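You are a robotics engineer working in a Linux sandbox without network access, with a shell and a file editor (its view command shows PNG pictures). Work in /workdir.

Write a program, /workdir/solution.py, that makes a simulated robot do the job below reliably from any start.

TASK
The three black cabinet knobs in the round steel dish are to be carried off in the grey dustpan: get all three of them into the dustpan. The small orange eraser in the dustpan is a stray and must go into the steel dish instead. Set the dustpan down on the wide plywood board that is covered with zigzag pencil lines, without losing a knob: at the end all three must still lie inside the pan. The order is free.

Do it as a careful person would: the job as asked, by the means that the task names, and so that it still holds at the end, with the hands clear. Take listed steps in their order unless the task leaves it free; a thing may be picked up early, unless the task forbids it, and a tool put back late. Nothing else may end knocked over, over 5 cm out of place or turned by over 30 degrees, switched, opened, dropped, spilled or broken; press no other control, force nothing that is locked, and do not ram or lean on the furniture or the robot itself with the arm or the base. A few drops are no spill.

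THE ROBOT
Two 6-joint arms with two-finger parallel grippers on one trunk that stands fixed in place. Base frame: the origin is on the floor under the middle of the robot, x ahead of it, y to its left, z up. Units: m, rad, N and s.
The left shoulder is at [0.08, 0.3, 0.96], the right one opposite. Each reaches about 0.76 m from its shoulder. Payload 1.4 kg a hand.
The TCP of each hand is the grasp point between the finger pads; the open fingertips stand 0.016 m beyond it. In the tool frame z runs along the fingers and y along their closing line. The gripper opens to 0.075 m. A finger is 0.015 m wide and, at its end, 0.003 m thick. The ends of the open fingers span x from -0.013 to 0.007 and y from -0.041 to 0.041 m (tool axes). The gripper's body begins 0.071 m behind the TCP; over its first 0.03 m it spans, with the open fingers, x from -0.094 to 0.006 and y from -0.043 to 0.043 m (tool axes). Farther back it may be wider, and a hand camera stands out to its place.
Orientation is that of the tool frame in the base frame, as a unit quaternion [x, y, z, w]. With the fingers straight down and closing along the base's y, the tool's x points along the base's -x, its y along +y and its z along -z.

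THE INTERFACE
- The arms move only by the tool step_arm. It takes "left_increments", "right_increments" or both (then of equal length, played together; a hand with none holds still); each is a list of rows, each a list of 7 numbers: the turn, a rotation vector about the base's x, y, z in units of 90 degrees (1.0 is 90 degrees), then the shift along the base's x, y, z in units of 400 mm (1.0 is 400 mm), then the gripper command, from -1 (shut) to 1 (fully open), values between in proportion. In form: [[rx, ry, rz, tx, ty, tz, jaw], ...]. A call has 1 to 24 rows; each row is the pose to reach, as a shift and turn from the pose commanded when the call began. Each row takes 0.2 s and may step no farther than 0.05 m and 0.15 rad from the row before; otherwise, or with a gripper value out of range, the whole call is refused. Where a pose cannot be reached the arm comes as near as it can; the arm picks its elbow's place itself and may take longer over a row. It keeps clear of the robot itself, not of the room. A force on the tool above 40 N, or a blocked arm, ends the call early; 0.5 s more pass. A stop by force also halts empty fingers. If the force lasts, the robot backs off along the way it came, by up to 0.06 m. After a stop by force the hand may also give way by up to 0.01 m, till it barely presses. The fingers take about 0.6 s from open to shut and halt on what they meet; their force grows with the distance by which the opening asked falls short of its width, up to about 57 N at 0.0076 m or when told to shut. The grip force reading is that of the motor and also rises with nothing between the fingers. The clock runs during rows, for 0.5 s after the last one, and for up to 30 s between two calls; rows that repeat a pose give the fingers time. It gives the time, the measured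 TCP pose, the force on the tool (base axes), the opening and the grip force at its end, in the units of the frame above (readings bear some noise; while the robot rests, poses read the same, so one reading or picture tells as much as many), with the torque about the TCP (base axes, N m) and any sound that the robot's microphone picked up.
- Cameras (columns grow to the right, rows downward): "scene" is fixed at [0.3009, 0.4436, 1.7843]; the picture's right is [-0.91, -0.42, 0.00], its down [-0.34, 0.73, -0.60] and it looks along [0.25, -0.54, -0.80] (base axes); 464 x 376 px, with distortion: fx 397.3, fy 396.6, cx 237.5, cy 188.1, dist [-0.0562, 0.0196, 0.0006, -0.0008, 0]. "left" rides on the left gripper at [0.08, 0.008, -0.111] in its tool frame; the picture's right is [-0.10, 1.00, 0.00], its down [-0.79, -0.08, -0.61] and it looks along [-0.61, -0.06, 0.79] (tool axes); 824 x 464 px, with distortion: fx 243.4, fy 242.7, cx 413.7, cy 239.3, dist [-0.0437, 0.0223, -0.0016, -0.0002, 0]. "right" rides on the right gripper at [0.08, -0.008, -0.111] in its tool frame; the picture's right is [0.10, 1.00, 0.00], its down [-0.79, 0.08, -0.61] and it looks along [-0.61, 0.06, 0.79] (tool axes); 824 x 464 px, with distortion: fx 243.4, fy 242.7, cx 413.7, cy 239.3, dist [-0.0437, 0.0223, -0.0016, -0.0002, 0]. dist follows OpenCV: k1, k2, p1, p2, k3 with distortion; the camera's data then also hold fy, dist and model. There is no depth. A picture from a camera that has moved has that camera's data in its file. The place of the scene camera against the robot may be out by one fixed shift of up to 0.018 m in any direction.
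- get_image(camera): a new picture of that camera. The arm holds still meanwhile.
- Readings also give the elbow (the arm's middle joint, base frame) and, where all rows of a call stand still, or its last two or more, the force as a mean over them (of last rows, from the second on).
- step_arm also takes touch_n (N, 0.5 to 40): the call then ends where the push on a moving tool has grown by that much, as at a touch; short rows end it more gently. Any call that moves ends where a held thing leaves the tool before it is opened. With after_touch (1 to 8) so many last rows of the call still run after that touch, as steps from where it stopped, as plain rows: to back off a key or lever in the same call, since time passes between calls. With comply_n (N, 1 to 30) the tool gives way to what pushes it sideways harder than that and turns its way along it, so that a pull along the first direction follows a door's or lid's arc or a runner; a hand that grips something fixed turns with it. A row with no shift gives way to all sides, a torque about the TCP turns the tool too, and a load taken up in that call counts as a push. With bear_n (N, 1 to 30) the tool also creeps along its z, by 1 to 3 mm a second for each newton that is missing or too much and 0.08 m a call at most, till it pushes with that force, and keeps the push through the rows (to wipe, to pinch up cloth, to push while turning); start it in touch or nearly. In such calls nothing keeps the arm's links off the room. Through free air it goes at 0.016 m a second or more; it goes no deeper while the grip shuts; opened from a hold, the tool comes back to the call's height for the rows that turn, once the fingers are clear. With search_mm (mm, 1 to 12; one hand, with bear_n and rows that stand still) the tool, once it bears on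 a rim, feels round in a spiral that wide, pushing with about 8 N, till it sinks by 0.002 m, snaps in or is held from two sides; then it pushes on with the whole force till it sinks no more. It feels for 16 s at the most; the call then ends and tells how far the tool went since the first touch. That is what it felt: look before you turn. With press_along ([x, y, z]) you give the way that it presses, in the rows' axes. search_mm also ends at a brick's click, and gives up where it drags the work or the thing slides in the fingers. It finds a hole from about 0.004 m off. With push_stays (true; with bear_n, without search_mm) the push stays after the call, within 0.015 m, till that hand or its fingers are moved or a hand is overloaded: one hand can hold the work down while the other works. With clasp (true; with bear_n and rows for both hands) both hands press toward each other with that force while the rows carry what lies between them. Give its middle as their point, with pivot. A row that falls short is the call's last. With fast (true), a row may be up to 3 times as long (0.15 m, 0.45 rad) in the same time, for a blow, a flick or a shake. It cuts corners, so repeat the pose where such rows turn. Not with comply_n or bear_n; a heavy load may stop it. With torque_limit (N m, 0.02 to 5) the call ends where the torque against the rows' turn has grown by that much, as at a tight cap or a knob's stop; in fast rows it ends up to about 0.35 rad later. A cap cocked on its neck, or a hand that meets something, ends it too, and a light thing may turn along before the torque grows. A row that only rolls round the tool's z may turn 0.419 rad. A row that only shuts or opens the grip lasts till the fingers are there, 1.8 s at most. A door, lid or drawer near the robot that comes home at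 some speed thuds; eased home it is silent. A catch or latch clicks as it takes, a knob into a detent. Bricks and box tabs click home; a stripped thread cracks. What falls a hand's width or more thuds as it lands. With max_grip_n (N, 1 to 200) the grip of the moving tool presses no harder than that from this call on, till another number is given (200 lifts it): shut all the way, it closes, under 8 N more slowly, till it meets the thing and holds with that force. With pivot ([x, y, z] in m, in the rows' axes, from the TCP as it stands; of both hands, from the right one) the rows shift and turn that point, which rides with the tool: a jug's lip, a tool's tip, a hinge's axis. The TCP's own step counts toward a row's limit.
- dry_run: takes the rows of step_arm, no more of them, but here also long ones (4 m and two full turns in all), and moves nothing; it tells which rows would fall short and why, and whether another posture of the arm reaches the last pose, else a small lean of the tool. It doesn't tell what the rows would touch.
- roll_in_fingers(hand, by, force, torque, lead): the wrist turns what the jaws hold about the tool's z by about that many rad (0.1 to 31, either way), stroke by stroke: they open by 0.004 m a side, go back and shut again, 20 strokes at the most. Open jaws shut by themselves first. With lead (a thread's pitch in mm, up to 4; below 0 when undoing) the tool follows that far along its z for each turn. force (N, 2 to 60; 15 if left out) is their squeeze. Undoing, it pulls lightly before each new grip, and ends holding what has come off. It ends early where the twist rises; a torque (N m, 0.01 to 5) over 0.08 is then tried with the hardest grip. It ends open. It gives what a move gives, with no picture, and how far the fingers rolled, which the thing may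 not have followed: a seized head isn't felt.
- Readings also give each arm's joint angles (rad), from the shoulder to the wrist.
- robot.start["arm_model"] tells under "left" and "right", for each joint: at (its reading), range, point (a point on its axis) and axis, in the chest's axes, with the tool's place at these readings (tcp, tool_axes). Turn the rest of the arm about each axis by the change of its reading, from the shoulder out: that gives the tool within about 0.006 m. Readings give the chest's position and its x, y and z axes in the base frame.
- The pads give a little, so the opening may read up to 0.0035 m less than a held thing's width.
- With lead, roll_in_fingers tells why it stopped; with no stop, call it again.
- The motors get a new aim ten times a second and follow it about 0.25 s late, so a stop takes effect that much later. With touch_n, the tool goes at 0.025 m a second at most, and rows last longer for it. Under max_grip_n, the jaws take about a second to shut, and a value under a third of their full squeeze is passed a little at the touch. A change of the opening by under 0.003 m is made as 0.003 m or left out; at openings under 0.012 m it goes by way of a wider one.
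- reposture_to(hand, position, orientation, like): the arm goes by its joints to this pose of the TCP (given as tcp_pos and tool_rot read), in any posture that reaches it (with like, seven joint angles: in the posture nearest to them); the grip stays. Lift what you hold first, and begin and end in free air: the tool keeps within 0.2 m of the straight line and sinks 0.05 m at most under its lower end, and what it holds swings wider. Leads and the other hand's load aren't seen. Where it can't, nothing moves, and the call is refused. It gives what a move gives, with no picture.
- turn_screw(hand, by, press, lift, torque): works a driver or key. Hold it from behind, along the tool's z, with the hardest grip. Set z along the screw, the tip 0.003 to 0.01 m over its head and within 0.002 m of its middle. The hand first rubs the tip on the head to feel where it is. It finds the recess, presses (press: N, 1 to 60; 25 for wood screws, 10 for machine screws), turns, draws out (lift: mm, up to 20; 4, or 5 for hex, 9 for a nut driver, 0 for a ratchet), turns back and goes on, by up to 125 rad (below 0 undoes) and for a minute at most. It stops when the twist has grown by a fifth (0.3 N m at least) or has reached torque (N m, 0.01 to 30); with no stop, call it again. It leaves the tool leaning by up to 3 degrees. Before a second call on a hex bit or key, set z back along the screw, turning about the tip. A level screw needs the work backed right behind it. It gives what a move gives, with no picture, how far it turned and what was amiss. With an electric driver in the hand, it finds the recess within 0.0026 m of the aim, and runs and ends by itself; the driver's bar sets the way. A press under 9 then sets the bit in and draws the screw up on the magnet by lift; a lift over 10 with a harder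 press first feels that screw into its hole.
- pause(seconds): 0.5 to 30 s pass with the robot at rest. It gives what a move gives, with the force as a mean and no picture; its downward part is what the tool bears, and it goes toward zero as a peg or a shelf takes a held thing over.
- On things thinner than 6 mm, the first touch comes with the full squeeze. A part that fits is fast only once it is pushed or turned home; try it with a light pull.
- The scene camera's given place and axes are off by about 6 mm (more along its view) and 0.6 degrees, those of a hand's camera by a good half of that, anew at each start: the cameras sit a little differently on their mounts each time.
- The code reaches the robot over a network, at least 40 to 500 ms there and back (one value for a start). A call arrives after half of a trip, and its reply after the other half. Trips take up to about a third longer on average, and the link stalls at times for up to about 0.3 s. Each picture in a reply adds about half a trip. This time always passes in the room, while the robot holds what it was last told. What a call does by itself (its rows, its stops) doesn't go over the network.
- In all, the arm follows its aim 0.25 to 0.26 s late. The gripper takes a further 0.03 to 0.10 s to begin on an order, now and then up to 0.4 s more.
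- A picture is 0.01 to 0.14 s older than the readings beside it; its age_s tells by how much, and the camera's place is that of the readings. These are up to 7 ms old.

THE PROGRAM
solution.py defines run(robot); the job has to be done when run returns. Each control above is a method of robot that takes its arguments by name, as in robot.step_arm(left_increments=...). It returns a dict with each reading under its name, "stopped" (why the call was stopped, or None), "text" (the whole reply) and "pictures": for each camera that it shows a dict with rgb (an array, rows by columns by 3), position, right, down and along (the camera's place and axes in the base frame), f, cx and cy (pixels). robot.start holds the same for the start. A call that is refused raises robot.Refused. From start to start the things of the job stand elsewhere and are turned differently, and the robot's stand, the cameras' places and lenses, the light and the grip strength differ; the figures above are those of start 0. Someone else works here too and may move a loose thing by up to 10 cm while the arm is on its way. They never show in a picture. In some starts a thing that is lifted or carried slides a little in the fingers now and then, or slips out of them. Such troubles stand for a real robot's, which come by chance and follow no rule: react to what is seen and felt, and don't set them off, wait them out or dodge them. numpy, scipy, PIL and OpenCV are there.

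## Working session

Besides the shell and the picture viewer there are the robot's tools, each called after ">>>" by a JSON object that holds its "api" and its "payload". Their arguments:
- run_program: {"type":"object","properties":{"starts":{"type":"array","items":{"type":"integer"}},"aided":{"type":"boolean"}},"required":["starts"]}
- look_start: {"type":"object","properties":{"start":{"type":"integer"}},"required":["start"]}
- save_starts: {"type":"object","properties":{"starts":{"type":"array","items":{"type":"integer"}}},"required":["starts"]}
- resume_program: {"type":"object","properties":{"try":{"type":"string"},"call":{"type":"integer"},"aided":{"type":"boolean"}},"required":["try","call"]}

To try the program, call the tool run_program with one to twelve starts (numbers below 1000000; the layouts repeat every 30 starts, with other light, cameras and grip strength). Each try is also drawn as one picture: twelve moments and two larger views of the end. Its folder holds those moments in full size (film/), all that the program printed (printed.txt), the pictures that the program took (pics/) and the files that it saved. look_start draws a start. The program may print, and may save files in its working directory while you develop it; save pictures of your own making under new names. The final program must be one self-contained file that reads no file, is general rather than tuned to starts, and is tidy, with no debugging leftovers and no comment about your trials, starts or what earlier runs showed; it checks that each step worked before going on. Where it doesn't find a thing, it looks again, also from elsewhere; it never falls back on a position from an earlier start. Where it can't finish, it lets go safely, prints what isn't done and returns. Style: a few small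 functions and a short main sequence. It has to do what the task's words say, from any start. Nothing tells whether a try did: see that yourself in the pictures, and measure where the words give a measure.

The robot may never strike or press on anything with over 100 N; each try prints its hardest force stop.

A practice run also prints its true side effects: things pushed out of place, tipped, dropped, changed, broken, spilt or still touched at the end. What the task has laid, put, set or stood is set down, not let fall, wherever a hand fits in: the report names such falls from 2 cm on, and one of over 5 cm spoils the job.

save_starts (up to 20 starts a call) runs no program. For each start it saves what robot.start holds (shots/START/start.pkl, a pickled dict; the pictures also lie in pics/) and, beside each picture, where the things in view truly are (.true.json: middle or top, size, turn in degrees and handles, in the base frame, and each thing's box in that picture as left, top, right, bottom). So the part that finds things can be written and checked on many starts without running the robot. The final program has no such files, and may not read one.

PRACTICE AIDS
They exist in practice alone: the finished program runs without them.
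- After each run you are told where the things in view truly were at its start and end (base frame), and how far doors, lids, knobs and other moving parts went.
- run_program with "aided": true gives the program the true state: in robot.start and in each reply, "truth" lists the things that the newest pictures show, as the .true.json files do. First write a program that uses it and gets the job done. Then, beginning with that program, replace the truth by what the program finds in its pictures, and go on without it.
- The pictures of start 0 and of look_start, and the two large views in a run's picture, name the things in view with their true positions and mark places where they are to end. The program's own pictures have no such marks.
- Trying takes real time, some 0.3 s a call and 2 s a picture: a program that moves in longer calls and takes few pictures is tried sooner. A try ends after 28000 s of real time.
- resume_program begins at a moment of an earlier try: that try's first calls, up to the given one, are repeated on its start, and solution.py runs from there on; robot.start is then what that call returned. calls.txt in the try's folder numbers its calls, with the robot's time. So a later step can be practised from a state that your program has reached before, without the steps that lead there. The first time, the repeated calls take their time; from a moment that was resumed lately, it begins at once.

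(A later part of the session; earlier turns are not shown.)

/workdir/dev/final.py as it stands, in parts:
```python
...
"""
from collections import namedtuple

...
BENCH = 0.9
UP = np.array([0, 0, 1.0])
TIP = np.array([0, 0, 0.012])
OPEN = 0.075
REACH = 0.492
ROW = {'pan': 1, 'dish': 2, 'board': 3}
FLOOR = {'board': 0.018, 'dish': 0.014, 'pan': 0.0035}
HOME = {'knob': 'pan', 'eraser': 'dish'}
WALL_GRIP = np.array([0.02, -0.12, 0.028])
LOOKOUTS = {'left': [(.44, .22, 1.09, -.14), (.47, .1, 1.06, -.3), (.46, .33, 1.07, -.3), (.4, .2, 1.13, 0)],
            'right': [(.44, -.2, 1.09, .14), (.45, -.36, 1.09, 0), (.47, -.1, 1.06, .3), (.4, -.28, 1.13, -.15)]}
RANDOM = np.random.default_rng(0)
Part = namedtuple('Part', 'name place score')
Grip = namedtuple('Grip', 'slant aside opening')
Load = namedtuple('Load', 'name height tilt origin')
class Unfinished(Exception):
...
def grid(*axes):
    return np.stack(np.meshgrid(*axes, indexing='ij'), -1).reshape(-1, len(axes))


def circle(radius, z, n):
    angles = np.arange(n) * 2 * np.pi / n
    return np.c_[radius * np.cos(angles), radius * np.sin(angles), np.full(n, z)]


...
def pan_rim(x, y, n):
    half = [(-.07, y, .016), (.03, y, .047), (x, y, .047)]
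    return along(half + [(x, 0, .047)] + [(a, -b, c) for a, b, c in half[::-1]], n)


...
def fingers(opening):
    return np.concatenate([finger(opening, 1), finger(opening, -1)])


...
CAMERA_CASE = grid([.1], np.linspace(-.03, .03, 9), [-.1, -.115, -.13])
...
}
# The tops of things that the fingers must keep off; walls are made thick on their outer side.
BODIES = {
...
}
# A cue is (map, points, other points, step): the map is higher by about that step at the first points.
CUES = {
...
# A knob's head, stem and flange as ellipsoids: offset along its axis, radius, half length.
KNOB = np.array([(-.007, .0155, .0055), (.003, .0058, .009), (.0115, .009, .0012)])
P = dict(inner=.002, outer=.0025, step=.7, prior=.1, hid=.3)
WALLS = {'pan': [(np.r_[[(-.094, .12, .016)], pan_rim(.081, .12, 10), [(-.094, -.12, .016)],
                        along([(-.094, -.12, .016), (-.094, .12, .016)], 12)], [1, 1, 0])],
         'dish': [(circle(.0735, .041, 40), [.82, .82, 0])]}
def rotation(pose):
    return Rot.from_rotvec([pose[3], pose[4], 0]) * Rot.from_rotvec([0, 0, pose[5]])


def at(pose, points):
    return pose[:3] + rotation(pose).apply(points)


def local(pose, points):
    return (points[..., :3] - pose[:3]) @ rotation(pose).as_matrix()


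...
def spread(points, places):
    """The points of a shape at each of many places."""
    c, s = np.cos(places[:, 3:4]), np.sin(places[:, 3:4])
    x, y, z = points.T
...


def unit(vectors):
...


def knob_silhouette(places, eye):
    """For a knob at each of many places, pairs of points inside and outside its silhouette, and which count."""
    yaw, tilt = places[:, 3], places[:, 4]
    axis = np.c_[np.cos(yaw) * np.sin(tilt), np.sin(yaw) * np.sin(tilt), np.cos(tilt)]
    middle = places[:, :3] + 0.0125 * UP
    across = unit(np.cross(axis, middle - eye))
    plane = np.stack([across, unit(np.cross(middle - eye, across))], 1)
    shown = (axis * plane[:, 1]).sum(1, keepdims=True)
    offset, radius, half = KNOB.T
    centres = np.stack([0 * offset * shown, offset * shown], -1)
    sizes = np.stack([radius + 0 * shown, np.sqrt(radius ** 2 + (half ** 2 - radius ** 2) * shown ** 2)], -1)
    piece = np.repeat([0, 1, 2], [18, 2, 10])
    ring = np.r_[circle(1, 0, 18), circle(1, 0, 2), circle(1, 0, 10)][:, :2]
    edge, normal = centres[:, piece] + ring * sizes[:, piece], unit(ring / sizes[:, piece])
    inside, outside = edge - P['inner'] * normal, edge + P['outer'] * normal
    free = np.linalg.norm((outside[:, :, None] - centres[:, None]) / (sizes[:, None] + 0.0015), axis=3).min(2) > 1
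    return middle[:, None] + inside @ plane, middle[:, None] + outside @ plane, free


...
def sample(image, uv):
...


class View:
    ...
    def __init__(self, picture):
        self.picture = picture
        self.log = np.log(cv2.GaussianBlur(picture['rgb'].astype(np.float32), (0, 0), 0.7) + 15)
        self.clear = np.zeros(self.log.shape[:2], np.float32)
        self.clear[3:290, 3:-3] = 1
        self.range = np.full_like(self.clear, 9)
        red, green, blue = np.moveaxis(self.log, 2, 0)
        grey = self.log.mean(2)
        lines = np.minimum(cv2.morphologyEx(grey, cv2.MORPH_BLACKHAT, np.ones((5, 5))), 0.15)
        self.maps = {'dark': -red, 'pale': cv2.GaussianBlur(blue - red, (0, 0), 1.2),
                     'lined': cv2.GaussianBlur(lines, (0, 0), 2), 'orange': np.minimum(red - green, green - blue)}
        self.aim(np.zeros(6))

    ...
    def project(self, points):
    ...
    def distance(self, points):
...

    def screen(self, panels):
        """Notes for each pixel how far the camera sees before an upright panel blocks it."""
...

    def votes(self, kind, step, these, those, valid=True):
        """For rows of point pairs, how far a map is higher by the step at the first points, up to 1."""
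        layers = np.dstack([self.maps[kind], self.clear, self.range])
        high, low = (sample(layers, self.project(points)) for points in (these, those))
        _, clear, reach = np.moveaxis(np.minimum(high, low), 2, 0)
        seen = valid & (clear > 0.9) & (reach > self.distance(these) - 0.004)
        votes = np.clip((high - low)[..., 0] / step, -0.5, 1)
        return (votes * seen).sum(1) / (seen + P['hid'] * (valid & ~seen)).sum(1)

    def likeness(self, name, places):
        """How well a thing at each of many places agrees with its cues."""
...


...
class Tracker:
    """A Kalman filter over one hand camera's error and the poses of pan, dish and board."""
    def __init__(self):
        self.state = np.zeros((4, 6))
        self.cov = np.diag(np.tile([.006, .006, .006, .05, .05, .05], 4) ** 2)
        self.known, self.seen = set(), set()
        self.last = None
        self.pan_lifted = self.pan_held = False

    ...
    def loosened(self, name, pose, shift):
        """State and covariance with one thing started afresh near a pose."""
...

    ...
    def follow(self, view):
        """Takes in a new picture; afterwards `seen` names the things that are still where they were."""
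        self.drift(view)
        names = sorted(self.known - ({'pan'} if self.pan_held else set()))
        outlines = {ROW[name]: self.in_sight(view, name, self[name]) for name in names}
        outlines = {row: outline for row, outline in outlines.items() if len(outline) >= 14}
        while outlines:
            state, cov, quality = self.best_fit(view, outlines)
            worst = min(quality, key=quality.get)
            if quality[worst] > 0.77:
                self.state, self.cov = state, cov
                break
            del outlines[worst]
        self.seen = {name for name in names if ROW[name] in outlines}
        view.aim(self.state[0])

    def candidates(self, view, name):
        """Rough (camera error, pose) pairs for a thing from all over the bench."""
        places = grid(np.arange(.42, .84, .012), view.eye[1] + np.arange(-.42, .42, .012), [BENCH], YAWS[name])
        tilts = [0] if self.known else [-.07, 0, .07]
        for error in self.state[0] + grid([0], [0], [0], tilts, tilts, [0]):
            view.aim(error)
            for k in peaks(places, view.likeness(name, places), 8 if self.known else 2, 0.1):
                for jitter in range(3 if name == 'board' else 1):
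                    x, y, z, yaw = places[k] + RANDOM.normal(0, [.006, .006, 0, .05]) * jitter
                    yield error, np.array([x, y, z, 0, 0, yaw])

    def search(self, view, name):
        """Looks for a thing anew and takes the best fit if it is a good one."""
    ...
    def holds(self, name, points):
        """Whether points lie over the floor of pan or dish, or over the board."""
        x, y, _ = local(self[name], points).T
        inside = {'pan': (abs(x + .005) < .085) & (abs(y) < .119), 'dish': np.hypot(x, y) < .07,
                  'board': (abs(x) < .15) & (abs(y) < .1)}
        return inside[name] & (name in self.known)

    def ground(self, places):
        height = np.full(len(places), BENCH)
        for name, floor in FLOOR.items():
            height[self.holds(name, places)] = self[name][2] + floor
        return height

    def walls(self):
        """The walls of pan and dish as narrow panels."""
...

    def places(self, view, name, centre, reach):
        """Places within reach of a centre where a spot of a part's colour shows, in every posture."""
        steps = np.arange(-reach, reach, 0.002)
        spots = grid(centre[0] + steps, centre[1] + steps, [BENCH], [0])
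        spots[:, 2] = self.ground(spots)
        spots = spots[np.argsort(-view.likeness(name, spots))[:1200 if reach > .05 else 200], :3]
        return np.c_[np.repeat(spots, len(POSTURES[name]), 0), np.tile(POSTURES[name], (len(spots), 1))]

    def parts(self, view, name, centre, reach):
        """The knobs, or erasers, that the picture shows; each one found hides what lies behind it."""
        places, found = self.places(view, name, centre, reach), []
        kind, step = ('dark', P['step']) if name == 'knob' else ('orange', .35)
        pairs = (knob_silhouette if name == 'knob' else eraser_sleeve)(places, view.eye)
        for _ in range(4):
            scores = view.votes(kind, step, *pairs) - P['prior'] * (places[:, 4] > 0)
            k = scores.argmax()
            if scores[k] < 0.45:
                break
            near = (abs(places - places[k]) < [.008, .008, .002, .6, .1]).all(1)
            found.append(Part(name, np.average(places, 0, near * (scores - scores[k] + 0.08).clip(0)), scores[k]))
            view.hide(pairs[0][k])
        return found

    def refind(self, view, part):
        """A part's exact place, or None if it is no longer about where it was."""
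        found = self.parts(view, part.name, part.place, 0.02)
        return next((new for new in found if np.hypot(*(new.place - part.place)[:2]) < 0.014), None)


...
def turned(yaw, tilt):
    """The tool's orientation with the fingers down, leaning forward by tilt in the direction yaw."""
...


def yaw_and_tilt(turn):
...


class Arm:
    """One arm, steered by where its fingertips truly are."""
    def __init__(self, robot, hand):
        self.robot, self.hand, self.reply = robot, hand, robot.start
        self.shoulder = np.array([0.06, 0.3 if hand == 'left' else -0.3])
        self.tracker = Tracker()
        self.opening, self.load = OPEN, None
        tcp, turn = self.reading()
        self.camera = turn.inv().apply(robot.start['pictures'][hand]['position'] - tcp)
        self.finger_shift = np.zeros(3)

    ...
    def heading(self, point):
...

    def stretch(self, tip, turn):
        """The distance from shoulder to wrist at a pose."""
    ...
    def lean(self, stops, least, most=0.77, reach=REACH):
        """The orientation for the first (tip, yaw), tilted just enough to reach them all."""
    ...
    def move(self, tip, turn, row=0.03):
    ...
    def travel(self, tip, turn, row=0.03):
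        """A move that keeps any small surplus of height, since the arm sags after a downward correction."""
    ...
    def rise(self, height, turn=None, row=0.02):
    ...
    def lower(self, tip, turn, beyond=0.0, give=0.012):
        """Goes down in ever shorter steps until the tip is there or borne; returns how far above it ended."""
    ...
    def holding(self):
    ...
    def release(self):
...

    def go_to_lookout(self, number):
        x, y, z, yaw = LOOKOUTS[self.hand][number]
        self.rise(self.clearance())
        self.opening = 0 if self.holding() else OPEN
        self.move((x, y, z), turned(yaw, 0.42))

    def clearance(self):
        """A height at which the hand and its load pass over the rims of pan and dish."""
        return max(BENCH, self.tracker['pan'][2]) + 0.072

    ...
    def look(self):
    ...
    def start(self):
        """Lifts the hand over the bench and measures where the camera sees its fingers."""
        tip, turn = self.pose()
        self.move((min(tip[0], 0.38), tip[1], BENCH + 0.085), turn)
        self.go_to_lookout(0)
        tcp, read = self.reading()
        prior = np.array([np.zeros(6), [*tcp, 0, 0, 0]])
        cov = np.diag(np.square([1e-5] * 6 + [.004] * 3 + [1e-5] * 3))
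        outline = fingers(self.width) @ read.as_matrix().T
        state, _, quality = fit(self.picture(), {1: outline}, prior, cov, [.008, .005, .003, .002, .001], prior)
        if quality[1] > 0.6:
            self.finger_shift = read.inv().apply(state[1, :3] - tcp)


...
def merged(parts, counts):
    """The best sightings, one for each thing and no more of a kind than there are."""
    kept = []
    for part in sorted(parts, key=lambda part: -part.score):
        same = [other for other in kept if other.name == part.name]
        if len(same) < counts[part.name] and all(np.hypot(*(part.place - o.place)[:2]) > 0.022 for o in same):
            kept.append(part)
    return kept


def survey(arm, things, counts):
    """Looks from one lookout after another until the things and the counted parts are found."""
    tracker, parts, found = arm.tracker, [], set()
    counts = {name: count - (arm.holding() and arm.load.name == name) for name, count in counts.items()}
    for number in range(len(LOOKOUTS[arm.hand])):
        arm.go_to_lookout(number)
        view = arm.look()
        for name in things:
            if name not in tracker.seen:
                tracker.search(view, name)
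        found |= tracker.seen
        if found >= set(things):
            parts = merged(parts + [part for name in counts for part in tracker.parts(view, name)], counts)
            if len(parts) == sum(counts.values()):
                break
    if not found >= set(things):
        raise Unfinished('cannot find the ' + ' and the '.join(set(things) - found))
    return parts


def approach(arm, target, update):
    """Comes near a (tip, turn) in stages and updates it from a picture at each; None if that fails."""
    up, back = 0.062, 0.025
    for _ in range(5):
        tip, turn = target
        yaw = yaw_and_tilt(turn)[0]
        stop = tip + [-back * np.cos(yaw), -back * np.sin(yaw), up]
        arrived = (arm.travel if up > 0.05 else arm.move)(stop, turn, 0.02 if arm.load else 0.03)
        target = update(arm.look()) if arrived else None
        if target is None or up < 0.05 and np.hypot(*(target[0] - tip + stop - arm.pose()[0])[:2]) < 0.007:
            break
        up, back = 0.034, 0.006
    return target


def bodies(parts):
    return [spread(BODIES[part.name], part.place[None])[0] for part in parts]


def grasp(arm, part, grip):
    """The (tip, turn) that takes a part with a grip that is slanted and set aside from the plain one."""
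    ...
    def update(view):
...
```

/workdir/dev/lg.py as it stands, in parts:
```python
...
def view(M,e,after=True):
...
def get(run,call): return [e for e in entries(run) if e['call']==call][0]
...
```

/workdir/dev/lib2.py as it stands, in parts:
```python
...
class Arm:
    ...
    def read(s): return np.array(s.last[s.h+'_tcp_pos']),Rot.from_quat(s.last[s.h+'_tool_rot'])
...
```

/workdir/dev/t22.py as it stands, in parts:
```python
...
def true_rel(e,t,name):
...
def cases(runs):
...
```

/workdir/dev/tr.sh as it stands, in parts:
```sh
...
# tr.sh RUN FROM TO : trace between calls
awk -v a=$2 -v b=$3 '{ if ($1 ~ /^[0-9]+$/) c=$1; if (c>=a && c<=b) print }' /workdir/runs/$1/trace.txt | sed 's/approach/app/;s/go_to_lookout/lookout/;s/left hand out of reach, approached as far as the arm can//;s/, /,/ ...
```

View /workdir/dev/z.png

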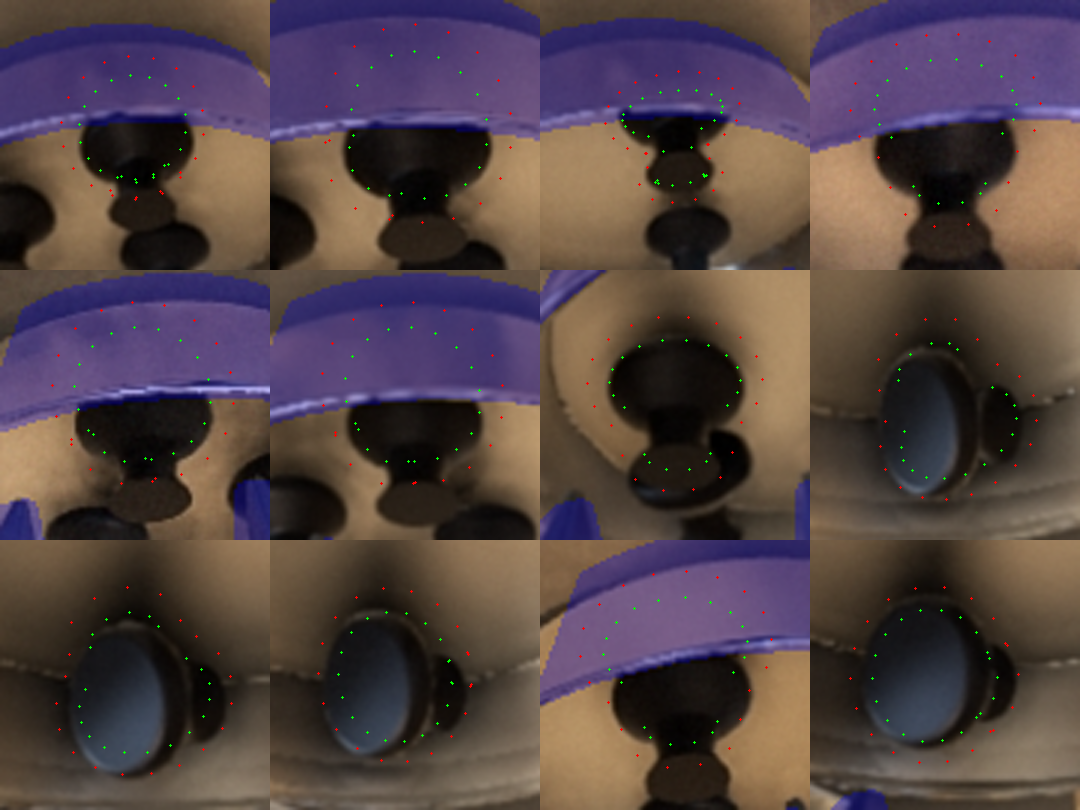

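```bash
cd /workdir/dev; export OMP_NUM_THREADS=1 OPENBLAS_NUM_THREADS=1; cat > t24.py <<'EOF'
from t22 import *
D=[]
for e in cases(['008_start%d'%s for s in (2,3,4,5,6,11,12,13,16)]):
    if e['tag'].startswith('survey'): continue
    v,t=view(M,e); v.screen(t.walls()); tcp=np.array(e['reply'][e['hand']+'_tcp_pos'])
    for c,tilt in true_rel(e,t,'knob'):
        if tilt<5 and np.hypot(*(c-tcp)[:2])<.08 and c[2]>.92:
            st=np.arange(-.005,.0051,.001); pl=M.grid(c[0]-.001+st,c[1]+.002+st,[.914],[0],[0]); D.append((v,pl,c))
D=D[::2]; print(len(D))
for v,_,_ in D: v.layers=np.dstack([v.maps['dark'],v.clear,v.range])
def votes(v,these,those,valid):
    high,low=(M.sample(v.layers,v.project(p)) for p in (these,those)); _,clear,reach=np.moveaxis(np.minimum(high,low),2,0)
    seen=valid&(clear>.9)&(reach>v.distance(these)-.004); vt=np.clip((high-low)[...,0]/1.5,-.5,1)
    return (vt*seen).sum(1)/(seen.sum(1)+1)
M.P.update(inner=.0008,outer=.0008)
def f(K,show=False):
    M.KNOB=K; out=[];off=[]
    for v,pl,c in D:
        s=votes(v,*M.knob_silhouette(pl,v.eye)); out.append(s.max()); off.append(pl[s.argmax(),:2]-c[:2])
    if show: print('off',np.mean(off,0).round(4),np.std(off,0).round(4))
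    return np.mean(out)
K=M.KNOB.copy(); best=f(K,True); print(best)
for d in (.0015,.001,.0007,.0004):
    for i,j in [(0,0),(0,1),(0,2),(1,1),(1,0),(1,2),(2,1),(2,2)]:
        for sg in (1,-1):
            K2=K.copy(); K2[i,j]+=sg*d
            if K2[i,2]<=0: continue
            s=f(K2)
            if s>best: best,K=s,K2; break
    print(d,round(best,3),(K*1e3).round(1).tolist())
f(K,True)
EOF
python t24.py
```

```text
83
off [-0.006 -0.003] [0. 0.]
0.0
0.0015 0.0 [[-7.0, 15.5, 5.5], [3.0, 5.8, 9.0], [11.5, 9.0, 1.2]]
0.001 0.0 [[-7.0, 15.5, 5.5], [3.0, 5.8, 9.0], [11.5, 9.0, 1.2]]
0.0007 0.0 [[-7.0, 15.5, 5.5], [3.0, 5.8, 9.0], [11.5, 9.0, 1.2]]
0.0004 0.0 [[-7.0, 15.5, 5.5], [3.0, 5.8, 9.0], [11.5, 9.0, 1.2]]
off [-0.006 -0.003] [0. 0.]
```

```bash
cd /workdir/dev; export OMP_NUM_THREADS=1 OPENBLAS_NUM_THREADS=1; sed -i "s/(sizes\[:, None\] + 0.0015)/(sizes[:, None] + 0.6 * P['outer'])/" final.py; sed -i 's/inner=.0008,outer=.0008/inner=.0012,outer=.0012/' t24.py; python t24.py
```

```text
83
off [-0.0019  0.0015] [0.0014 0.0021]
0.4041441147309133
0.0015 0.503 [[-8.5, 14.0, 7.0], [4.5, 5.8, 9.0], [11.5, 9.0, 1.2]]
0.001 0.508 [[-9.5, 14.0, 8.0], [4.5, 5.8, 9.0], [11.5, 9.0, 0.2]]
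0.0007 0.508 [[-9.5, 14.0, 8.0], [4.5, 5.8, 9.0], [11.5, 9.0, 0.9]]
0.0004 0.519 [[-9.5, 14.4, 7.6], [4.5, 5.4, 9.0], [11.5, 8.6, 0.9]]
off [-0.0001  0.0013] [0.0014 0.0017]
```

```bash
cd /workdir; python - <<'EOF'
s=open('dev/final.py').read()
def rep(a,b,n=1):
    global s
    assert s.count(a)==n,(a,s.count(a))
    s=s.replace(a,b)
rep("[(-.007, .0155, .0055), (.003, .0058, .009), (.0115, .009, .0012)]","[(-.0085, .0148, .0066), (.004, .0055, .009), (.0115, .0087, .001)]")
rep("P = dict(inner=.002, outer=.0025, step=.7, prior=.1, hid=.3)","P = dict(inner=.002, outer=.0025, step=.7, prior=.08, hid=.45, low=-.5, thr=.55)")
rep("""        votes = np.clip((high - low)[..., 0] / step, -0.5, 1)
        return (votes * seen).sum(1) / (seen + P['hid'] * (valid & ~seen)).sum(1)
""","""        return np.where(seen, np.clip((high - low)[..., 0] / step, P['low'], 1), unseen).mean(1)
""")
rep("def votes(self, kind, step, these, those, valid=True):","def votes(self, kind, step, these, those, valid=True, unseen=0.0):")
rep("view.votes(kind, step, *pairs)","view.votes(kind, step, *pairs, P['hid'])")
rep("scores[k] < 0.45:","scores[k] < P['thr']:")
rep("""        spots = spots[np.argsort(-view.likeness(name, spots))[:1200 if reach > .05 else 200], :3]
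""","""        spots = spots[np.argsort(-view.likeness(name, spots))[:1200 if reach > .05 else 300], :3]
        spots = spots[cdist(spots[:, :2], np.array([*self.walls()])[:, 3, :2]).min(1) > 0.0115]
""")
rep("np.hypot(x, y) < .07,","np.hypot(x, y) < .06,")
open('dev/final.py','w').write(s)
EOF
cd dev; cat > t25.py <<'EOF'
from t22 import *
import copy
runs=sys.argv[1].split(','); D=[]
for e in cases(['008_start'+r for r in runs]):
    if e['tag'].startswith('survey'): continue
    v,t=view(M,e); v.screen(t.walls()); tcp=np.array(e['reply'][e['hand']+'_tcp_pos'])
    c,tilt=min(true_rel(e,t,'knob'),key=lambda q:np.hypot(*(q[0]-tcp)[:2]))
    if np.hypot(*(c-tcp)[:2])<.045: D.append((e,v,t,c,tilt,v.clear.copy()))
base=dict(M.P)
for ch in eval(sys.argv[2]):
    M.P.update(base); M.P.update(ch); R=[]; bad=[]; Ly=[]
    for e,v,t,c,tilt,clear in D:
        v.clear=clear.copy(); p=t.refind(v,M.Part('knob',np.r_[c[:2]+[-.001,.002],.9,0,0],1))
        if tilt>20: Ly.append((*np.round((p.place[:2]-c[:2])*1e3).astype(int).tolist(),int(p.score*100)) if p else None); continue
        if p and p.place[4]<.2 and np.hypot(*(p.place[:2]-c[:2]))<.007: R.append([*(p.place[:2]-c[:2])*1e3,p.score])
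        else: bad.append((e['run'][9:],e['call'],p and (p.place[:2]-c[:2]).round(3).tolist(),p and round(p.place[4],1)))
    R=np.array(R); print(ch,len(R),R.mean(0).round(2),R.std(0).round(2),np.sort(R[:,2])[:3].round(2),'bad',len(bad),str(bad[:4]).replace('np.float64',''),'\n   lying',str(Ly).replace(' ','') if Ly else '')
EOF
export OMP_NUM_THREADS=1 OPENBLAS_NUM_THREADS=1; C="[{},dict(step=.5),dict(step=.9),dict(hid=.35),dict(hid=.55,thr=.6),dict(inner=.0015,outer=.002),dict(inner=.0025,outer=.003)]"; (python t25.py 2,3,4,5,6 "$C" > o1.txt 2>&1 & python t25.py 11,12,13,15,16,17 "$C" > o2.txt 2>&1; wait); cat o1.txt o2.txt | grep -v "lying $"
```

```text
{} 65 [0.07 2.1  0.7 ] [1.76 1.17 0.05] [0.62 0.62 0.63] bad 1 [('3', 80, [-0.007, 0.003], (0.0))] 
{'step': 0.5} 64 [0.28 2.04 0.72] [1.83 1.28 0.06] [0.63 0.64 0.64] bad 2 [('3', 80, [-0.007, 0.003], (0.0)), ('6', 67, [0.0, 0.003], (1.0))] 
{'step': 0.9} 66 [-0.17  2.16  0.69] [1.86 1.13 0.05] [0.6  0.6  0.61] bad 0 [] 
{'hid': 0.35} 62 [0.15 2.09 0.66] [1.79 1.21 0.06] [0.56 0.57 0.58] bad 4 [('3', 80, [-0.007, 0.003], (0.0)), ('3', 114, [0.002, 0.002], (1.0)), ('5', 104, [-0.001, 0.003], (1.0)), ('6', 67, [0.0, 0.003], (1.0))] 
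{'hid': 0.55, 'thr': 0.6} 65 [-0.05  2.09  0.75] [1.76 1.16 0.05] [0.66 0.66 0.68] bad 1 [('3', 80, [-0.007, 0.003], (0.0))] 
{'inner': 0.0015, 'outer': 0.002} 66 [-0.25  2.11  0.71] [1.59 1.18 0.05] [0.6  0.6  0.62] bad 0 [] 
{'inner': 0.0025, 'outer': 0.003} 60 [0.27 2.02 0.69] [1.92 1.28 0.06] [0.61 0.61 0.61] bad 6 [('3', 80, [-0.008, 0.003], (0.0)), ('3', 130, [0.003, 0.002], (1.0)), ('3', 134, [0.003, 0.002], (1.0)), ('4', 10, [-0.001, 0.003], (1.1))] 
{} 54 [-1.23  1.4   0.72] [1.51 1.61 0.07] [0.59 0.61 0.62] bad 2 [('13', 55, [-0.001, -0.001], (1.0)), ('17', 57, [-0.009, 0.007], (0.0))] 
   lying [None,None,None,None,None,None,None,(-10,5,55),None]
{'step': 0.5} 50 [-1.04  1.37  0.75] [1.62 1.63 0.08] [0.62 0.64 0.66] bad 6 [('12', 74, [-0.002, -0.0], (1.0)), ('13', 10, [-0.001, -0.001], (1.1)), ('13', 55, [-0.001, -0.001], (1.0)), ('15', 25, [-0.001, 0.002], (1.1))] 
   lying [(-4,9,56),(-10,12,59),(-2,16,56),None,(-6,5,56),(-9,11,57),(-10,12,60),(-10,5,63),None]
{'step': 0.9} 55 [-1.29  1.35  0.69] [1.42 1.51 0.06] [0.57 0.58 0.61] bad 1 [('17', 57, [-0.009, 0.007], (0.0))] 
   lying [None,None,None,None,None,None,None,None,None]
{'hid': 0.35} 50 [-1.05  1.45  0.69] [1.57 1.64 0.08] [0.55 0.57 0.6 ] bad 6 [('12', 74, [-0.002, 0.0], (1.1)), ('13', 10, [-0.001, -0.001], (1.0)), ('13', 55, [-0.001, -0.001], (1.0)), ('15', 10, [-0.002, 0.004], (1.1))] 
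   lying [None,None,None,None,None,None,None,None,None]
{'hid': 0.55, 'thr': 0.6} 55 [-1.34  1.36  0.76] [1.47 1.59 0.06] [0.64 0.64 0.64] bad 1 [('17', 57, [-0.009, 0.007], (0.0))] 
   lying [None,None,None,None,None,None,None,None,None]
{'inner': 0.0015, 'outer': 0.002} 55 [-1.13  1.22  0.72] [1.51 1.48 0.07] [0.58 0.59 0.61] bad 1 [('17', 57, [-0.009, 0.006], (0.0))] 
   lying [None,None,None,None,None,None,None,None,None]
{'inner': 0.0025, 'outer': 0.003} 51 [-1.2   1.4   0.72] [1.43 1.77 0.08] [0.61 0.63 0.63] bad 5 [('12', 74, [-0.003, 0.0], (1.0)), ('13', 55, [-0.001, -0.001], (1.0)), ('15', 25, [-0.001, 0.002], (1.0)), ('15', 32, [-0.002, 0.004], (1.0))] 
   lying [None,None,None,None,None,None,None,(-6,3,57),None]
```

```bash
cd /workdir/dev; sed -i "s/^P = dict.*/P = dict(inner=.0016, outer=.0021, step=.7, prior=.08, hid=.45, low=-.5, thr=.5, k=0)/" final.py; sed -i 's/v.clear=clear.copy(); p=/v.maps["dark"]=-v.log[...,0]+M.P["k"]*(v.log[...,2]-v.log[...,0]); v.clear=clear.copy(); p=/' t25.py
export OMP_NUM_THREADS=1 OPENBLAS_NUM_THREADS=1; C="[{},dict(k=.5,step=.8),dict(k=1,step=.8),dict(k=1,step=1),dict(k=1.5,step=1),dict(k=1,step=.8,low=0)]"; (python t25.py 2,3,4,5,6,9 "$C" > o1.txt 2>&1 & python t25.py 11,12,13,15,16,17 "$C" > o2.txt 2>&1; wait); cat o1.txt o2.txt | grep -v "lying $" | cut -c1-220
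```

```text
{} 81 [-0.25  1.68  0.71] [1.56 1.6  0.06] [0.57 0.59 0.6 ] bad 0 [] 
{'k': 0.5, 'step': 0.8} 81 [-0.24  1.69  0.7 ] [1.54 1.57 0.06] [0.54 0.56 0.59] bad 0 [] 
{'k': 1, 'step': 0.8} 81 [-0.2   1.72  0.7 ] [1.54 1.56 0.06] [0.54 0.56 0.59] bad 0 [] 
{'k': 1, 'step': 1} 80 [-0.31  1.72  0.68] [1.5  1.45 0.05] [0.51 0.58 0.58] bad 1 [('9', 95, None, None)] 
{'k': 1.5, 'step': 1} 80 [-0.27  1.77  0.68] [1.5  1.46 0.05] [0.51 0.58 0.58] bad 1 [('9', 95, None, None)] 
{'k': 1, 'step': 0.8, 'low': 0} 81 [-0.07  1.7   0.71] [1.54 1.52 0.05] [0.55 0.57 0.61] bad 0 [] 
{} 55 [-1.16  1.23  0.72] [1.51 1.49 0.07] [0.59 0.59 0.61] bad 1 [('17', 57, [-0.009, 0.006], (0.0))] 
   lying [None,None,None,None,None,None,None,(-10,6,53),None]
{'k': 0.5, 'step': 0.8} 55 [-1.12  1.25  0.7 ] [1.52 1.48 0.07] [0.58 0.58 0.6 ] bad 1 [('17', 57, [-0.009, 0.006], (0.0))] 
   lying [None,(-7,5,50),None,None,(-6,4,50),None,(-7,5,50),(-5,3,56),(-7,4,53)]
{'k': 1, 'step': 0.8} 55 [-1.06  1.31  0.7 ] [1.56 1.52 0.07] [0.57 0.58 0.59] bad 1 [('17', 57, [-0.009, 0.006], (0.0))] 
   lying [None,(-7,4,56),None,None,(-6,4,56),(-7,3,55),(-7,4,57),(-5,4,60),(-7,4,59)]
{'k': 1, 'step': 1} 55 [-1.1   1.3   0.67] [1.55 1.46 0.06] [0.54 0.55 0.56] bad 1 [('17', 57, [-0.009, 0.006], (0.0))] 
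   lying [None,None,None,None,None,None,(-7,4,50),(-5,4,55),(-6,4,53)]
{'k': 1.5, 'step': 1} 55 [-1.05  1.33  0.67] [1.57 1.48 0.06] [0.55 0.56 0.57] bad 1 [('17', 57, [-0.009, 0.006], (0.0))] 
   lying [None,(-7,4,54),None,None,(-7,4,54),(-7,3,53),(-7,4,56),(-5,4,58),(-6,4,58)]
{'k': 1, 'step': 0.8, 'low': 0} 55 [-0.87  1.3   0.72] [1.45 1.49 0.06] [0.62 0.63 0.63] bad 1 [('17', 57, [-0.009, 0.006], (0.0))] 
   lying [None,(-7,4,56),None,None,(-6,4,56),(-7,3,55),(-7,4,57),(-5,4,60),(-7,4,59)]
```

```bash
cd /workdir; python - <<'EOF'
s=open('dev/final.py').read()
def rep(a,b,n=1):
    global s
    assert s.count(a)==n,(a,s.count(a))
    s=s.replace(a,b)
def between(a,b,new):
    global s
    i=s.index(a); j=s.index(b,i) if b else len(s); s=s[:i]+new+s[j:]
rep("'dark': -red,","'dark': -grey, 'black': blue - 2 * red,")
rep("""'pale': cv2.GaussianBlur(blue - red, (0, 0), 1.2),
                     'lined'""","""'pale': cv2.GaussianBlur(blue - red, (0, 0), 1.2),
                     'lined'""")
rep("('dark', P['step'])","('black', P['step'])")
between("P = dict(","\n","P = dict(inner=.0016, outer=.0021, step=.8, prior=.08, hid=.45, low=-.3, thr=.53)")
rep("WALL_GRIP = np.array([0.02, -0.12, 0.028])\n","RELAY = np.array([0.585, 0, BENCH, 0, 0, 0])\nWALL_GRIPS = np.array([(x, -0.12, 0.028) for x in (0.02, 0.045, 0)])\n")
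rep("'slant aside opening'","'slant aside opening height'")
between("# The tops of things","# A cue is",'''# The tops of things that the fingers must keep off; walls are made thick on the side away from the fingers.
BODIES = {
    'in pan': np.concatenate([pan_rim(.08 + out, .119 + out, 30) for out in (0, .005, .01, .015)]),
    'by pan': np.concatenate([pan_rim(.083 - out, .122 - out, 30) for out in (0, .005, .01, .015, .02)]),
    'in dish': np.concatenate([circle(r, min(.042, 2 * r - .104), 90) for r in np.arange(.061, .09, .004)]),
    'by dish': np.concatenate([circle(r, .042, 90) for r in np.arange(.051, .076, .004)]),
    'knob': np.r_[circle(.015, .009, 24), circle(.009, .025, 14), circle(.003, .025, 4)],
    'tipped knob': np.r_[circle(.017, .02, 24), circle(.01, .03, 14), circle(.003, .03, 4)],
    'eraser': grid(np.linspace(-.038, .038, 17), np.linspace(-.011, .011, 5), [.012]),
}
''')
rep("self.known, self.seen = set(), set()","self.known, self.seen, self.lost = set(), set(), set()")
rep('''        """Takes in a new picture; afterwards `seen` names the things that are still where they were."""''','''        """Takes in a new picture; things in sight are then `seen` where they were, or else `lost`."""''')
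rep("""        while outlines:
            state, cov, quality""","""        expected = {name for name in names if ROW[name] in outlines}
        while outlines:
            state, cov, quality""")
rep("""        self.seen = {name for name in names if ROW[name] in outlines}
""","""        self.seen = {name for name in names if ROW[name] in outlines}
        self.lost = expected - self.seen
""")
rep("""        tilts = [0] if self.known else""","""        if name == 'pan':
            places[:, 2] += FLOOR['board'] * self.holds('board', places)
        tilts = [0] if self.known else""")
rep("""        for name, floor in FLOOR.items():
            height[self.holds(name, places)] = self[name][2] + floor
""","""        for name, floor in FLOOR.items():
            over = self.holds(name, places)
            height[over] = at(self[name], local(self[name], places[over]) * [1, 1, 0] + floor * UP)[:, 2]
""")
rep("""        return found

    def refind""","""        return found

    def rests_in(self, part, *names):
        return any(self.holds(name, part.place) for name in names)

    def refind""")
rep("""        self.tracker = Tracker()
""","""        self.tracker, self.lookouts = Tracker(), LOOKOUTS[hand]
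""")
between("    def go_to_lookout","    def clearance",'''    def go_to_lookout(self, number=0):
        x, y, z, yaw = self.lookouts[number]
        self.rise(self.clearance())
        self.opening = OPEN
        self.move((x, y, z), turned(yaw, 0.42))

''')
rep("self.go_to_lookout(0)","self.go_to_lookout()")
between("def survey(",None,'''def survey(arm, things, counts):
    """Looks from one lookout after another until the things and the counted parts are found."""
    tracker, parts, found = arm.tracker, [], set()
    for number in range(len(arm.lookouts)):
        arm.go_to_lookout(number)
        view = arm.look()
        for name in things:
            if name not in tracker.seen and name not in found:
                tracker.search(view, name)
        found |= tracker.seen
        if found >= set(things):
            view.screen(tracker.walls())
            parts += [part for name in counts for part in tracker.parts(view, name, (0.62, view.eye[1]), 0.3)
                      if part.score > 0.65 or tracker.rests_in(part, 'pan', 'dish')]
            parts = merged(parts, counts)
            if len(parts) == sum(counts.values()):
                break
    if not found >= set(things):
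        raise Unfinished('cannot find the ' + ' and the '.join(set(things) - found))
    return parts


def approach(arm, target, update):
    """Comes near a (tip, turn) in stages and updates it from a picture at each; None if that fails."""
    up, back = 0.062, 0.025
    for _ in range(5):
        tip, turn = target
        yaw = yaw_and_tilt(turn)[0]
        stop = tip + [-back * np.cos(yaw), -back * np.sin(yaw), up]
        arrived = (arm.travel if up > 0.05 else arm.move)(stop, turn)
        target = update(arm.look()) if arrived else None
        if target is None or up < 0.05 and np.hypot(*(target[0] - tip + stop - arm.pose()[0])[:2]) < 0.007:
            break
        up, back = 0.034, 0.006
    return target


def reached(arm, target, slack):
    """Lowers the open fingers to a target; False if something kept them off it."""
    return target is not None and arm.lower(*target) < slack and np.hypot(*(arm.pose()[0] - target[0])[:2]) < 0.007


def bodies(parts):
    return [spread(BODIES['tipped knob' if part.place[4] else part.name], part.place[None])[0] for part in parts]


def grasp(arm, part, grip=Grip(0, 0, OPEN, 0.007)):
    """The (tip, turn) that takes a part with a grip that is slanted and set aside from the plain one."""
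    (yaw, tilt), heading = part.place[3:], arm.heading(part.place)
    if part.name == 'eraser':
        heading += (yaw - heading + np.pi / 2) % np.pi - np.pi / 2
    heading += grip.slant
    to_head = -0.005 * np.sin(tilt) * np.array([np.cos(yaw), np.sin(yaw), 0])
    tip = part.place[:3] + to_head + [-grip.aside * np.sin(heading), grip.aside * np.cos(heading), grip.height]
    return tip, arm.lean([(tip + 0.02 * UP, heading)], 0.5)


def grips_for(arm, part):
    """The possible grips, each with how awkward it is; an upright knob can also be taken by its stem."""
    if part.name == 'eraser':
        for slant, aside in grid(np.linspace(-.6, .6, 13), [0, -.0045, .0045]):
            yield Grip(slant, aside, 0.037 + 0.03 * abs(slant), 0.007), (slant / 0.25) ** 2 + abs(aside) / 0.005
        return
    yaw, tilt = part.place[3:]
    for slant, aside in grid(np.linspace(-1.2, 1.2, 17), [0, -.003, .003]):
        askew = (np.sin(tilt) * np.sin(2 * (arm.heading(part.place) + slant - yaw))) ** 2
        awkward = (slant / 0.8) ** 2 + abs(aside) / 0.005 + 3 * askew
        yield Grip(slant, aside, 0.044 + 0.004 * np.sin(tilt), 0.007 + 0.003 * np.sin(tilt)), awkward
        if tilt == 0:
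            yield Grip(slant, aside, 0.03, 0.016), awkward + 4


def choose_grip(arm, part, others, spice):
    """The grip that leaves the fingers most room and stays in reach, and its cost; spice varies the choice."""
    tracker = arm.tracker
    tops = np.concatenate([at(tracker[name], BODIES[('in ' if tracker.rests_in(part, name) else 'by ') + name])
                           for name in tracker.known & set(WALLS)] + bodies(others))

    def cost(grip):
        tip, turn = grasp(arm, part, grip)
        between = grid([0], np.linspace(-.5, .5, 15) * grip.opening, [.016])
        hand = tip + turn.apply(np.r_[fingers(grip.opening)[:, 0], between, CAMERA_CASE] - TIP)
        room = np.hypot(cdist(hand[:, :2], tops[:, :2]), np.maximum(0, hand[:, 2:] - tops[:, 2])).min(1)
        crowding = np.exp(-(room / 0.005) ** 2 - (hand[:, 2] - tip[2]) / 0.04).sum()
        return crowding + max(0, arm.stretch(tip, turn) - REACH) / 0.003

    rated = [(grip, awkward + cost(grip)) for grip, awkward in grips_for(arm, part)]
    return min(rated, key=lambda pair: pair[1] + spice * RANDOM.random())


def pick(arm, part, grip):
    """Takes a knob or the eraser and lifts it; False unless it, and nothing else, came up."""
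    def update(view):
        new = None if arm.tracker.lost & set(WALLS) else arm.tracker.refind(view, part)
        return new and grasp(arm, new, grip)

    arm.opening = grip.opening
    target = approach(arm, grasp(arm, part, grip), update)
    if reached(arm, target, 0.006):
        if 0.008 < arm.grip(0, 30) < 0.033:
            tip, turn = arm.pose()
            arm.load = Load(part.name, tip[2] - target[0][2] + grip.height, yaw_and_tilt(turn)[1], (tip, turn))
        else:
            arm.grip(grip.opening)
    arm.rise(arm.clearance())
    if arm.holding():
        arm.look()
    return arm.holding() and not arm.tracker.lost & set(WALLS)


def free_spot(arm, home, frame, others):
    """A point on the floor of a home, in its own frame, that is clear of other parts and easy to reach."""
    spots = {'pan': grid(np.arange(-.04, .041, .01), np.arange(-.07, .071, .01), [FLOOR['pan']]),
             'dish': grid([0], [0, -.025, .025], [FLOOR['dish']]), None: grid([0], [0, -.05, .05], [0])}[home]
    cloud = np.concatenate([[(9, 9, 9)]] + bodies(others))

    def merit(spot):
        point = at(frame, spot)
        strain = max(0, arm.stretch(point + 0.03 * UP, turned(arm.heading(point), 0.66)) - REACH)
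        return min(cdist([point[:2]], cloud[:, :2]).min(), 0.037) - strain + 0.05 * spot[0] - 0.03 * abs(spot[1])

    return max(spots, key=merit)


def cross_gap(arm, home):
    """Carries the load from one container over to the other where they stand closest."""
    dish = arm.tracker['dish'][:3]
    way = unit((arm.tracker['pan'][:3] - dish) * [1, 1, 0])
    for distance in (0.02, 0.15) if home == 'pan' else (0.15, 0.02):
        tip = dish + distance * way + [0.005, 0, arm.clearance() - BENCH]
        if arm.holding():
            arm.travel(tip, arm.lean([(tip, arm.heading(tip))], arm.load.tilt), 0.045)


def put(arm, others):
    """Sets the load down in its home, or between the arms if that is too far; keeps it if the place is amiss."""
    tracker, load = arm.tracker, arm.load
    home = HOME[load.name] if HOME[load.name] in tracker.known else None
    frame = lambda: tracker[home] if home else RELAY
    spot = free_spot(arm, home, frame(), others)

    def aim():
        tip = at(frame(), spot) + load.height * UP
        return tip, arm.lean([(tip + 0.02 * UP, arm.heading(tip))], load.tilt)

    if tracker.known >= set(WALLS):
        cross_gap(arm, home)
    if arm.holding():
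        target = approach(arm, aim(), lambda view: aim() if arm.holding() and home not in tracker.lost else None)
        if target and arm.lower(*target, beyond=0.005) < 0.012:
            arm.release()


def put_back(arm):
    """Returns whatever the hand still holds to where it was taken."""
    if arm.holding():
        tip, turn = arm.load.origin
        arm.rise(arm.clearance())
        arm.travel(np.r_[tip[:2], arm.clearance()], turn, 0.02)
        arm.lower(tip, turn, beyond=0.005)
        arm.release()


def next_pick(arm, parts, misses):
    """The next (part, grip) worth trying. A part wedged on the bench waits until the pan has gone."""
    tracker = arm.tracker
    tries = lambda part: sum(np.hypot(*(part.place - place)[:2]) < 0.025 for place in misses)
    for part in sorted(parts, key=lambda part: (tries(part) // 2, part.name != 'knob', part.place[0])):
        at_relay = HOME[part.name] not in tracker.known and part.place[1] * np.sign(arm.shoulder[1]) < 0.07
        too_far = arm.stretch(*grasp(arm, part)) > REACH + 0.025
        if tracker.rests_in(part, HOME[part.name]) or at_relay or too_far or tries(part) > 3:
            continue
        grip, cost = choose_grip(arm, part, [other for other in parts if other is not part], 2 * tries(part))
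        if cost < WEDGED or tracker.rests_in(part, 'pan', 'dish') or not tracker.known >= set(WALLS):
            return part, grip
    return None, None


def sort_parts(arm, things, counts):
    """Brings the parts within reach towards their homes; returns how many of each kind were last seen at home."""
    misses = []
    for _ in range(20):
        parts = survey(arm, things, counts)
        part, grip = next_pick(arm, parts, misses)
        if part is None:
            break
        if pick(arm, part, grip):
            put(arm, [other for other in parts if other is not part])
        misses.append(part.place)
        put_back(arm)
    return Counter(part.name for part in parts if arm.tracker.rests_in(part, HOME[part.name]))


def pan_goal(tracker):
    """The pan's pose on the board, turned a little so that the gripped wall comes nearer to the arm."""
    return np.array([*tracker['board'][:3] + [-0.02, 0, FLOOR['board']], 0, 0, -0.3])


def take_pan(arm, spot):
    """Pinches the pan's right wall at a spot; False if the fingers did not close on it."""
    tracker = arm.tracker

    def aim():
        stops = [(at(pose, spot) * [1, 1, 0] + (BENCH + 0.08) * UP, pose[5])
                 for pose in (tracker['pan'], pan_goal(tracker))]
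        return at(tracker['pan'], spot), arm.lean(stops, 0.52, 0.9, REACH + 0.008)

    arm.opening = 0.034
    target = approach(arm, aim(), lambda view: aim() if 'pan' in tracker.seen else None)
    if reached(arm, target, 0.008):
        if 0.001 < arm.grip(0) < 0.008:
            arm.load = Load('pan', spot[2], yaw_and_tilt(target[1])[1], arm.pose())
        else:
            arm.release()
    return arm.holding()


def carry_pan(arm):
    """Carries the held pan low and level to the board and sets it down; False unless the board bore it."""
    tracker, (tip, turn) = arm.tracker, arm.pose()
    start = tracker['pan'] * [1, 1, 1, 0, 0, 1]
    held_at, level = local(tracker['pan'], tip), Rot.from_rotvec([0.035, -0.017, 0])
    held_turn = rotation(tracker['pan']).inv() * turn
    tracker.pan_lifted = tracker.pan_held = True
    for share in np.linspace(0, 1, 7):
        way = pan_goal(tracker) - start
        pose = start + way * [share ** 3 if way[0] > 0 else share, share, 0, 0, 0, share]
        pose[2] = BENCH + 0.044
        if share == 0:
            arm.rise(at(pose, held_at)[2], rotation(pose) * level * held_turn, 0.008)
        elif not arm.travel(at(pose, held_at), rotation(pose) * level * held_turn, 0.012):
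            break
        tracker['pan'][:] = pose
        if not arm.holding():
            break
        view = arm.look()
        if 'board' in tracker.lost and share < 0.7:
            tracker.search(view, 'board')
    pose[2], gap = pan_goal(tracker)[2], 1
    if arm.holding():
        gap = arm.lower(at(pose, held_at), rotation(pose) * held_turn, beyond=0.03, give=0.022)
    arm.release()
    tracker.pan_held = False
    tracker.state, tracker.cov = tracker.loosened('pan', pose, 0.008)
    arm.lookouts = sorted(arm.lookouts, key=lambda lookout: np.hypot(*(lookout[:2] - pose[:2])))
    return abs(gap) < 0.009


def pan_on_board(tracker):
    """Whether the pan lies level with its middle well within the board."""
    middle = at(tracker['pan'], circle(0.05, 0, 12) + [0.02, 0, 0])
    return tracker.holds('board', middle).all() and np.hypot(*tracker['pan'][3:5]) < 0.06


def deliver_pan(arm):
    """Carries the pan until it is seen to lie on the board."""
    things, misses = ['pan', 'board'], 0
    for _ in range(8):
        survey(arm, things, {})
        if pan_on_board(arm.tracker):
            return
        taken = take_pan(arm, WALL_GRIPS[misses // 2 % 3])
        misses = 0 if taken else misses + 1
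        things = ['pan'] if taken and carry_pan(arm) else ['pan', 'board']
    raise Unfinished('the dustpan does not lie on the board')


def step_aside(arm):
    """Lifts the hand clear of the bench and of the other arm."""
    if arm.pose()[0][2] < BENCH + 0.15:
        arm.go_to_lookout()
    arm.move((0.42, 1.2 * arm.shoulder[1], 1.09), turned(0, 0.42))


def run(robot):
    left, right = Arm(robot, 'left'), Arm(robot, 'right')
    try:
        left.start()
        right.start()
        erasers = sort_parts(left, ['pan', 'dish'], {'knob': 3, 'eraser': 1})['eraser']
        step_aside(left)
        deliver_pan(right)
        left.tracker.known.remove('pan')
        for _ in range(3):
            knobs = sort_parts(right, ['pan'], {'knob': 3, 'eraser': 1 - erasers})['knob']
            if knobs == 3 and erasers == 1:
                return
            step_aside(right)
            erasers = sort_parts(left, ['dish'], {'knob': 3 - knobs, 'eraser': 1})['eraser']
            step_aside(left)
        raise Unfinished(f'seen are {knobs} of 3 knobs in the dustpan and {erasers} of 1 eraser in the dish')
    except (Unfinished, robot.Refused) as reason:
        print('Not done:', reason)
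        for arm in (left, right):
            put_back(arm)
            step_aside(arm)
''')
rep("from collections import namedtuple","from collections import Counter, namedtuple")
rep("REACH = 0.492\n","REACH = 0.492\nWEDGED = 12\n")
rep("> 0.022 for o in same","> 0.018 for o in same")
open('dev/final.py','w').write(s)
EOF
cat > dev/t26.py <<'EOF'
from t22 import *
class R: pass
e=get('008_start9',24); v,t=view(M,e); rb=R(); rb.start=dict(e['reply'],pictures={'left':e['pic']}); a=M.Arm(rb,'left'); a.tracker=t; a.finger_shift=e['shift']
v.screen(t.walls()); P=t.parts(v,'knob',(.62,v.eye[1]),.3)+t.parts(v,'eraser',(.62,v.eye[1]),.3)
for p in P:
    t0=time.time(); g,c=M.choose_grip(a,p,[o for o in P if o is not p],0); print(p.name,p.place.round(3),round(float(p.score),2),np.round(g,3),round(c,1),round(time.time()-t0,1))
for xy in [(.513,.17),(.505,.172),(.5,.175),(.49,.18),(.49,.24),(.625,.172),(.64,.175),(.66,.24)]:
  for kn in ({'pan','dish'},{'dish'}):
    t.known=kn; p=M.Part('knob',np.array([*xy,.9,0,0]),1); g,c=M.choose_grip(a,p,[],0); print(xy,len(kn),np.round(g,3),round(c,1),end='   ')
  print()
EOF
cd dev; export OMP_NUM_THREADS=1 OPENBLAS_NUM_THREADS=1; python t26.py
```

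```text
knob [0.544 0.216 0.914 0.    0.   ] 0.78 [0.9   0.    0.044 0.007] 1.6 0.2
knob [0.517 0.171 0.9   0.    0.   ] 0.78 [1.2   0.003 0.044 0.007] 13.0 0.2
knob [0.595 0.24  0.914 0.    0.   ] 0.7 [0.    0.    0.044 0.007] 0.0 0.3
eraser [ 0.594  0.101  0.903 -0.066  0.   ] 1.0 [0.    0.    0.037 0.007] 0.0 0.1
(0.513, 0.17) 2 [1.2   0.003 0.044 0.007] 11.7   (0.513, 0.17) 1 [1.2   0.    0.044 0.007] 2.6   
(0.505, 0.172) 2 [0.9   0.003 0.03  0.016] 9.7   (0.505, 0.172) 1 [0.9   0.    0.044 0.007] 1.7   
(0.5, 0.175) 2 [0.75  0.003 0.03  0.016] 8.1   (0.5, 0.175) 1 [0.9   0.    0.044 0.007] 1.3   
(0.49, 0.18) 2 [0.6   0.003 0.044 0.007] 2.5   (0.49, 0.18) 1 [0.6   0.    0.044 0.007] 0.6   
(0.49, 0.24) 2 [0.45  0.003 0.044 0.007] 18.8   (0.49, 0.24) 1 [0.45  0.003 0.044 0.007] 18.8   
(0.625, 0.172) 2 [-0.15   0.003  0.03   0.016] 23.3   (0.625, 0.172) 1 [ 0.    -0.003  0.044  0.007] 10.6   
(0.64, 0.175) 2 [-0.15   0.003  0.03   0.016] 19.8   (0.64, 0.175) 1 [0.15  0.    0.044 0.007] 9.9   
(0.66, 0.24) 2 [-0.45   0.     0.044  0.007] 13.7   (0.66, 0.24) 1 [-0.45   0.     0.044  0.007] 13.7   
```

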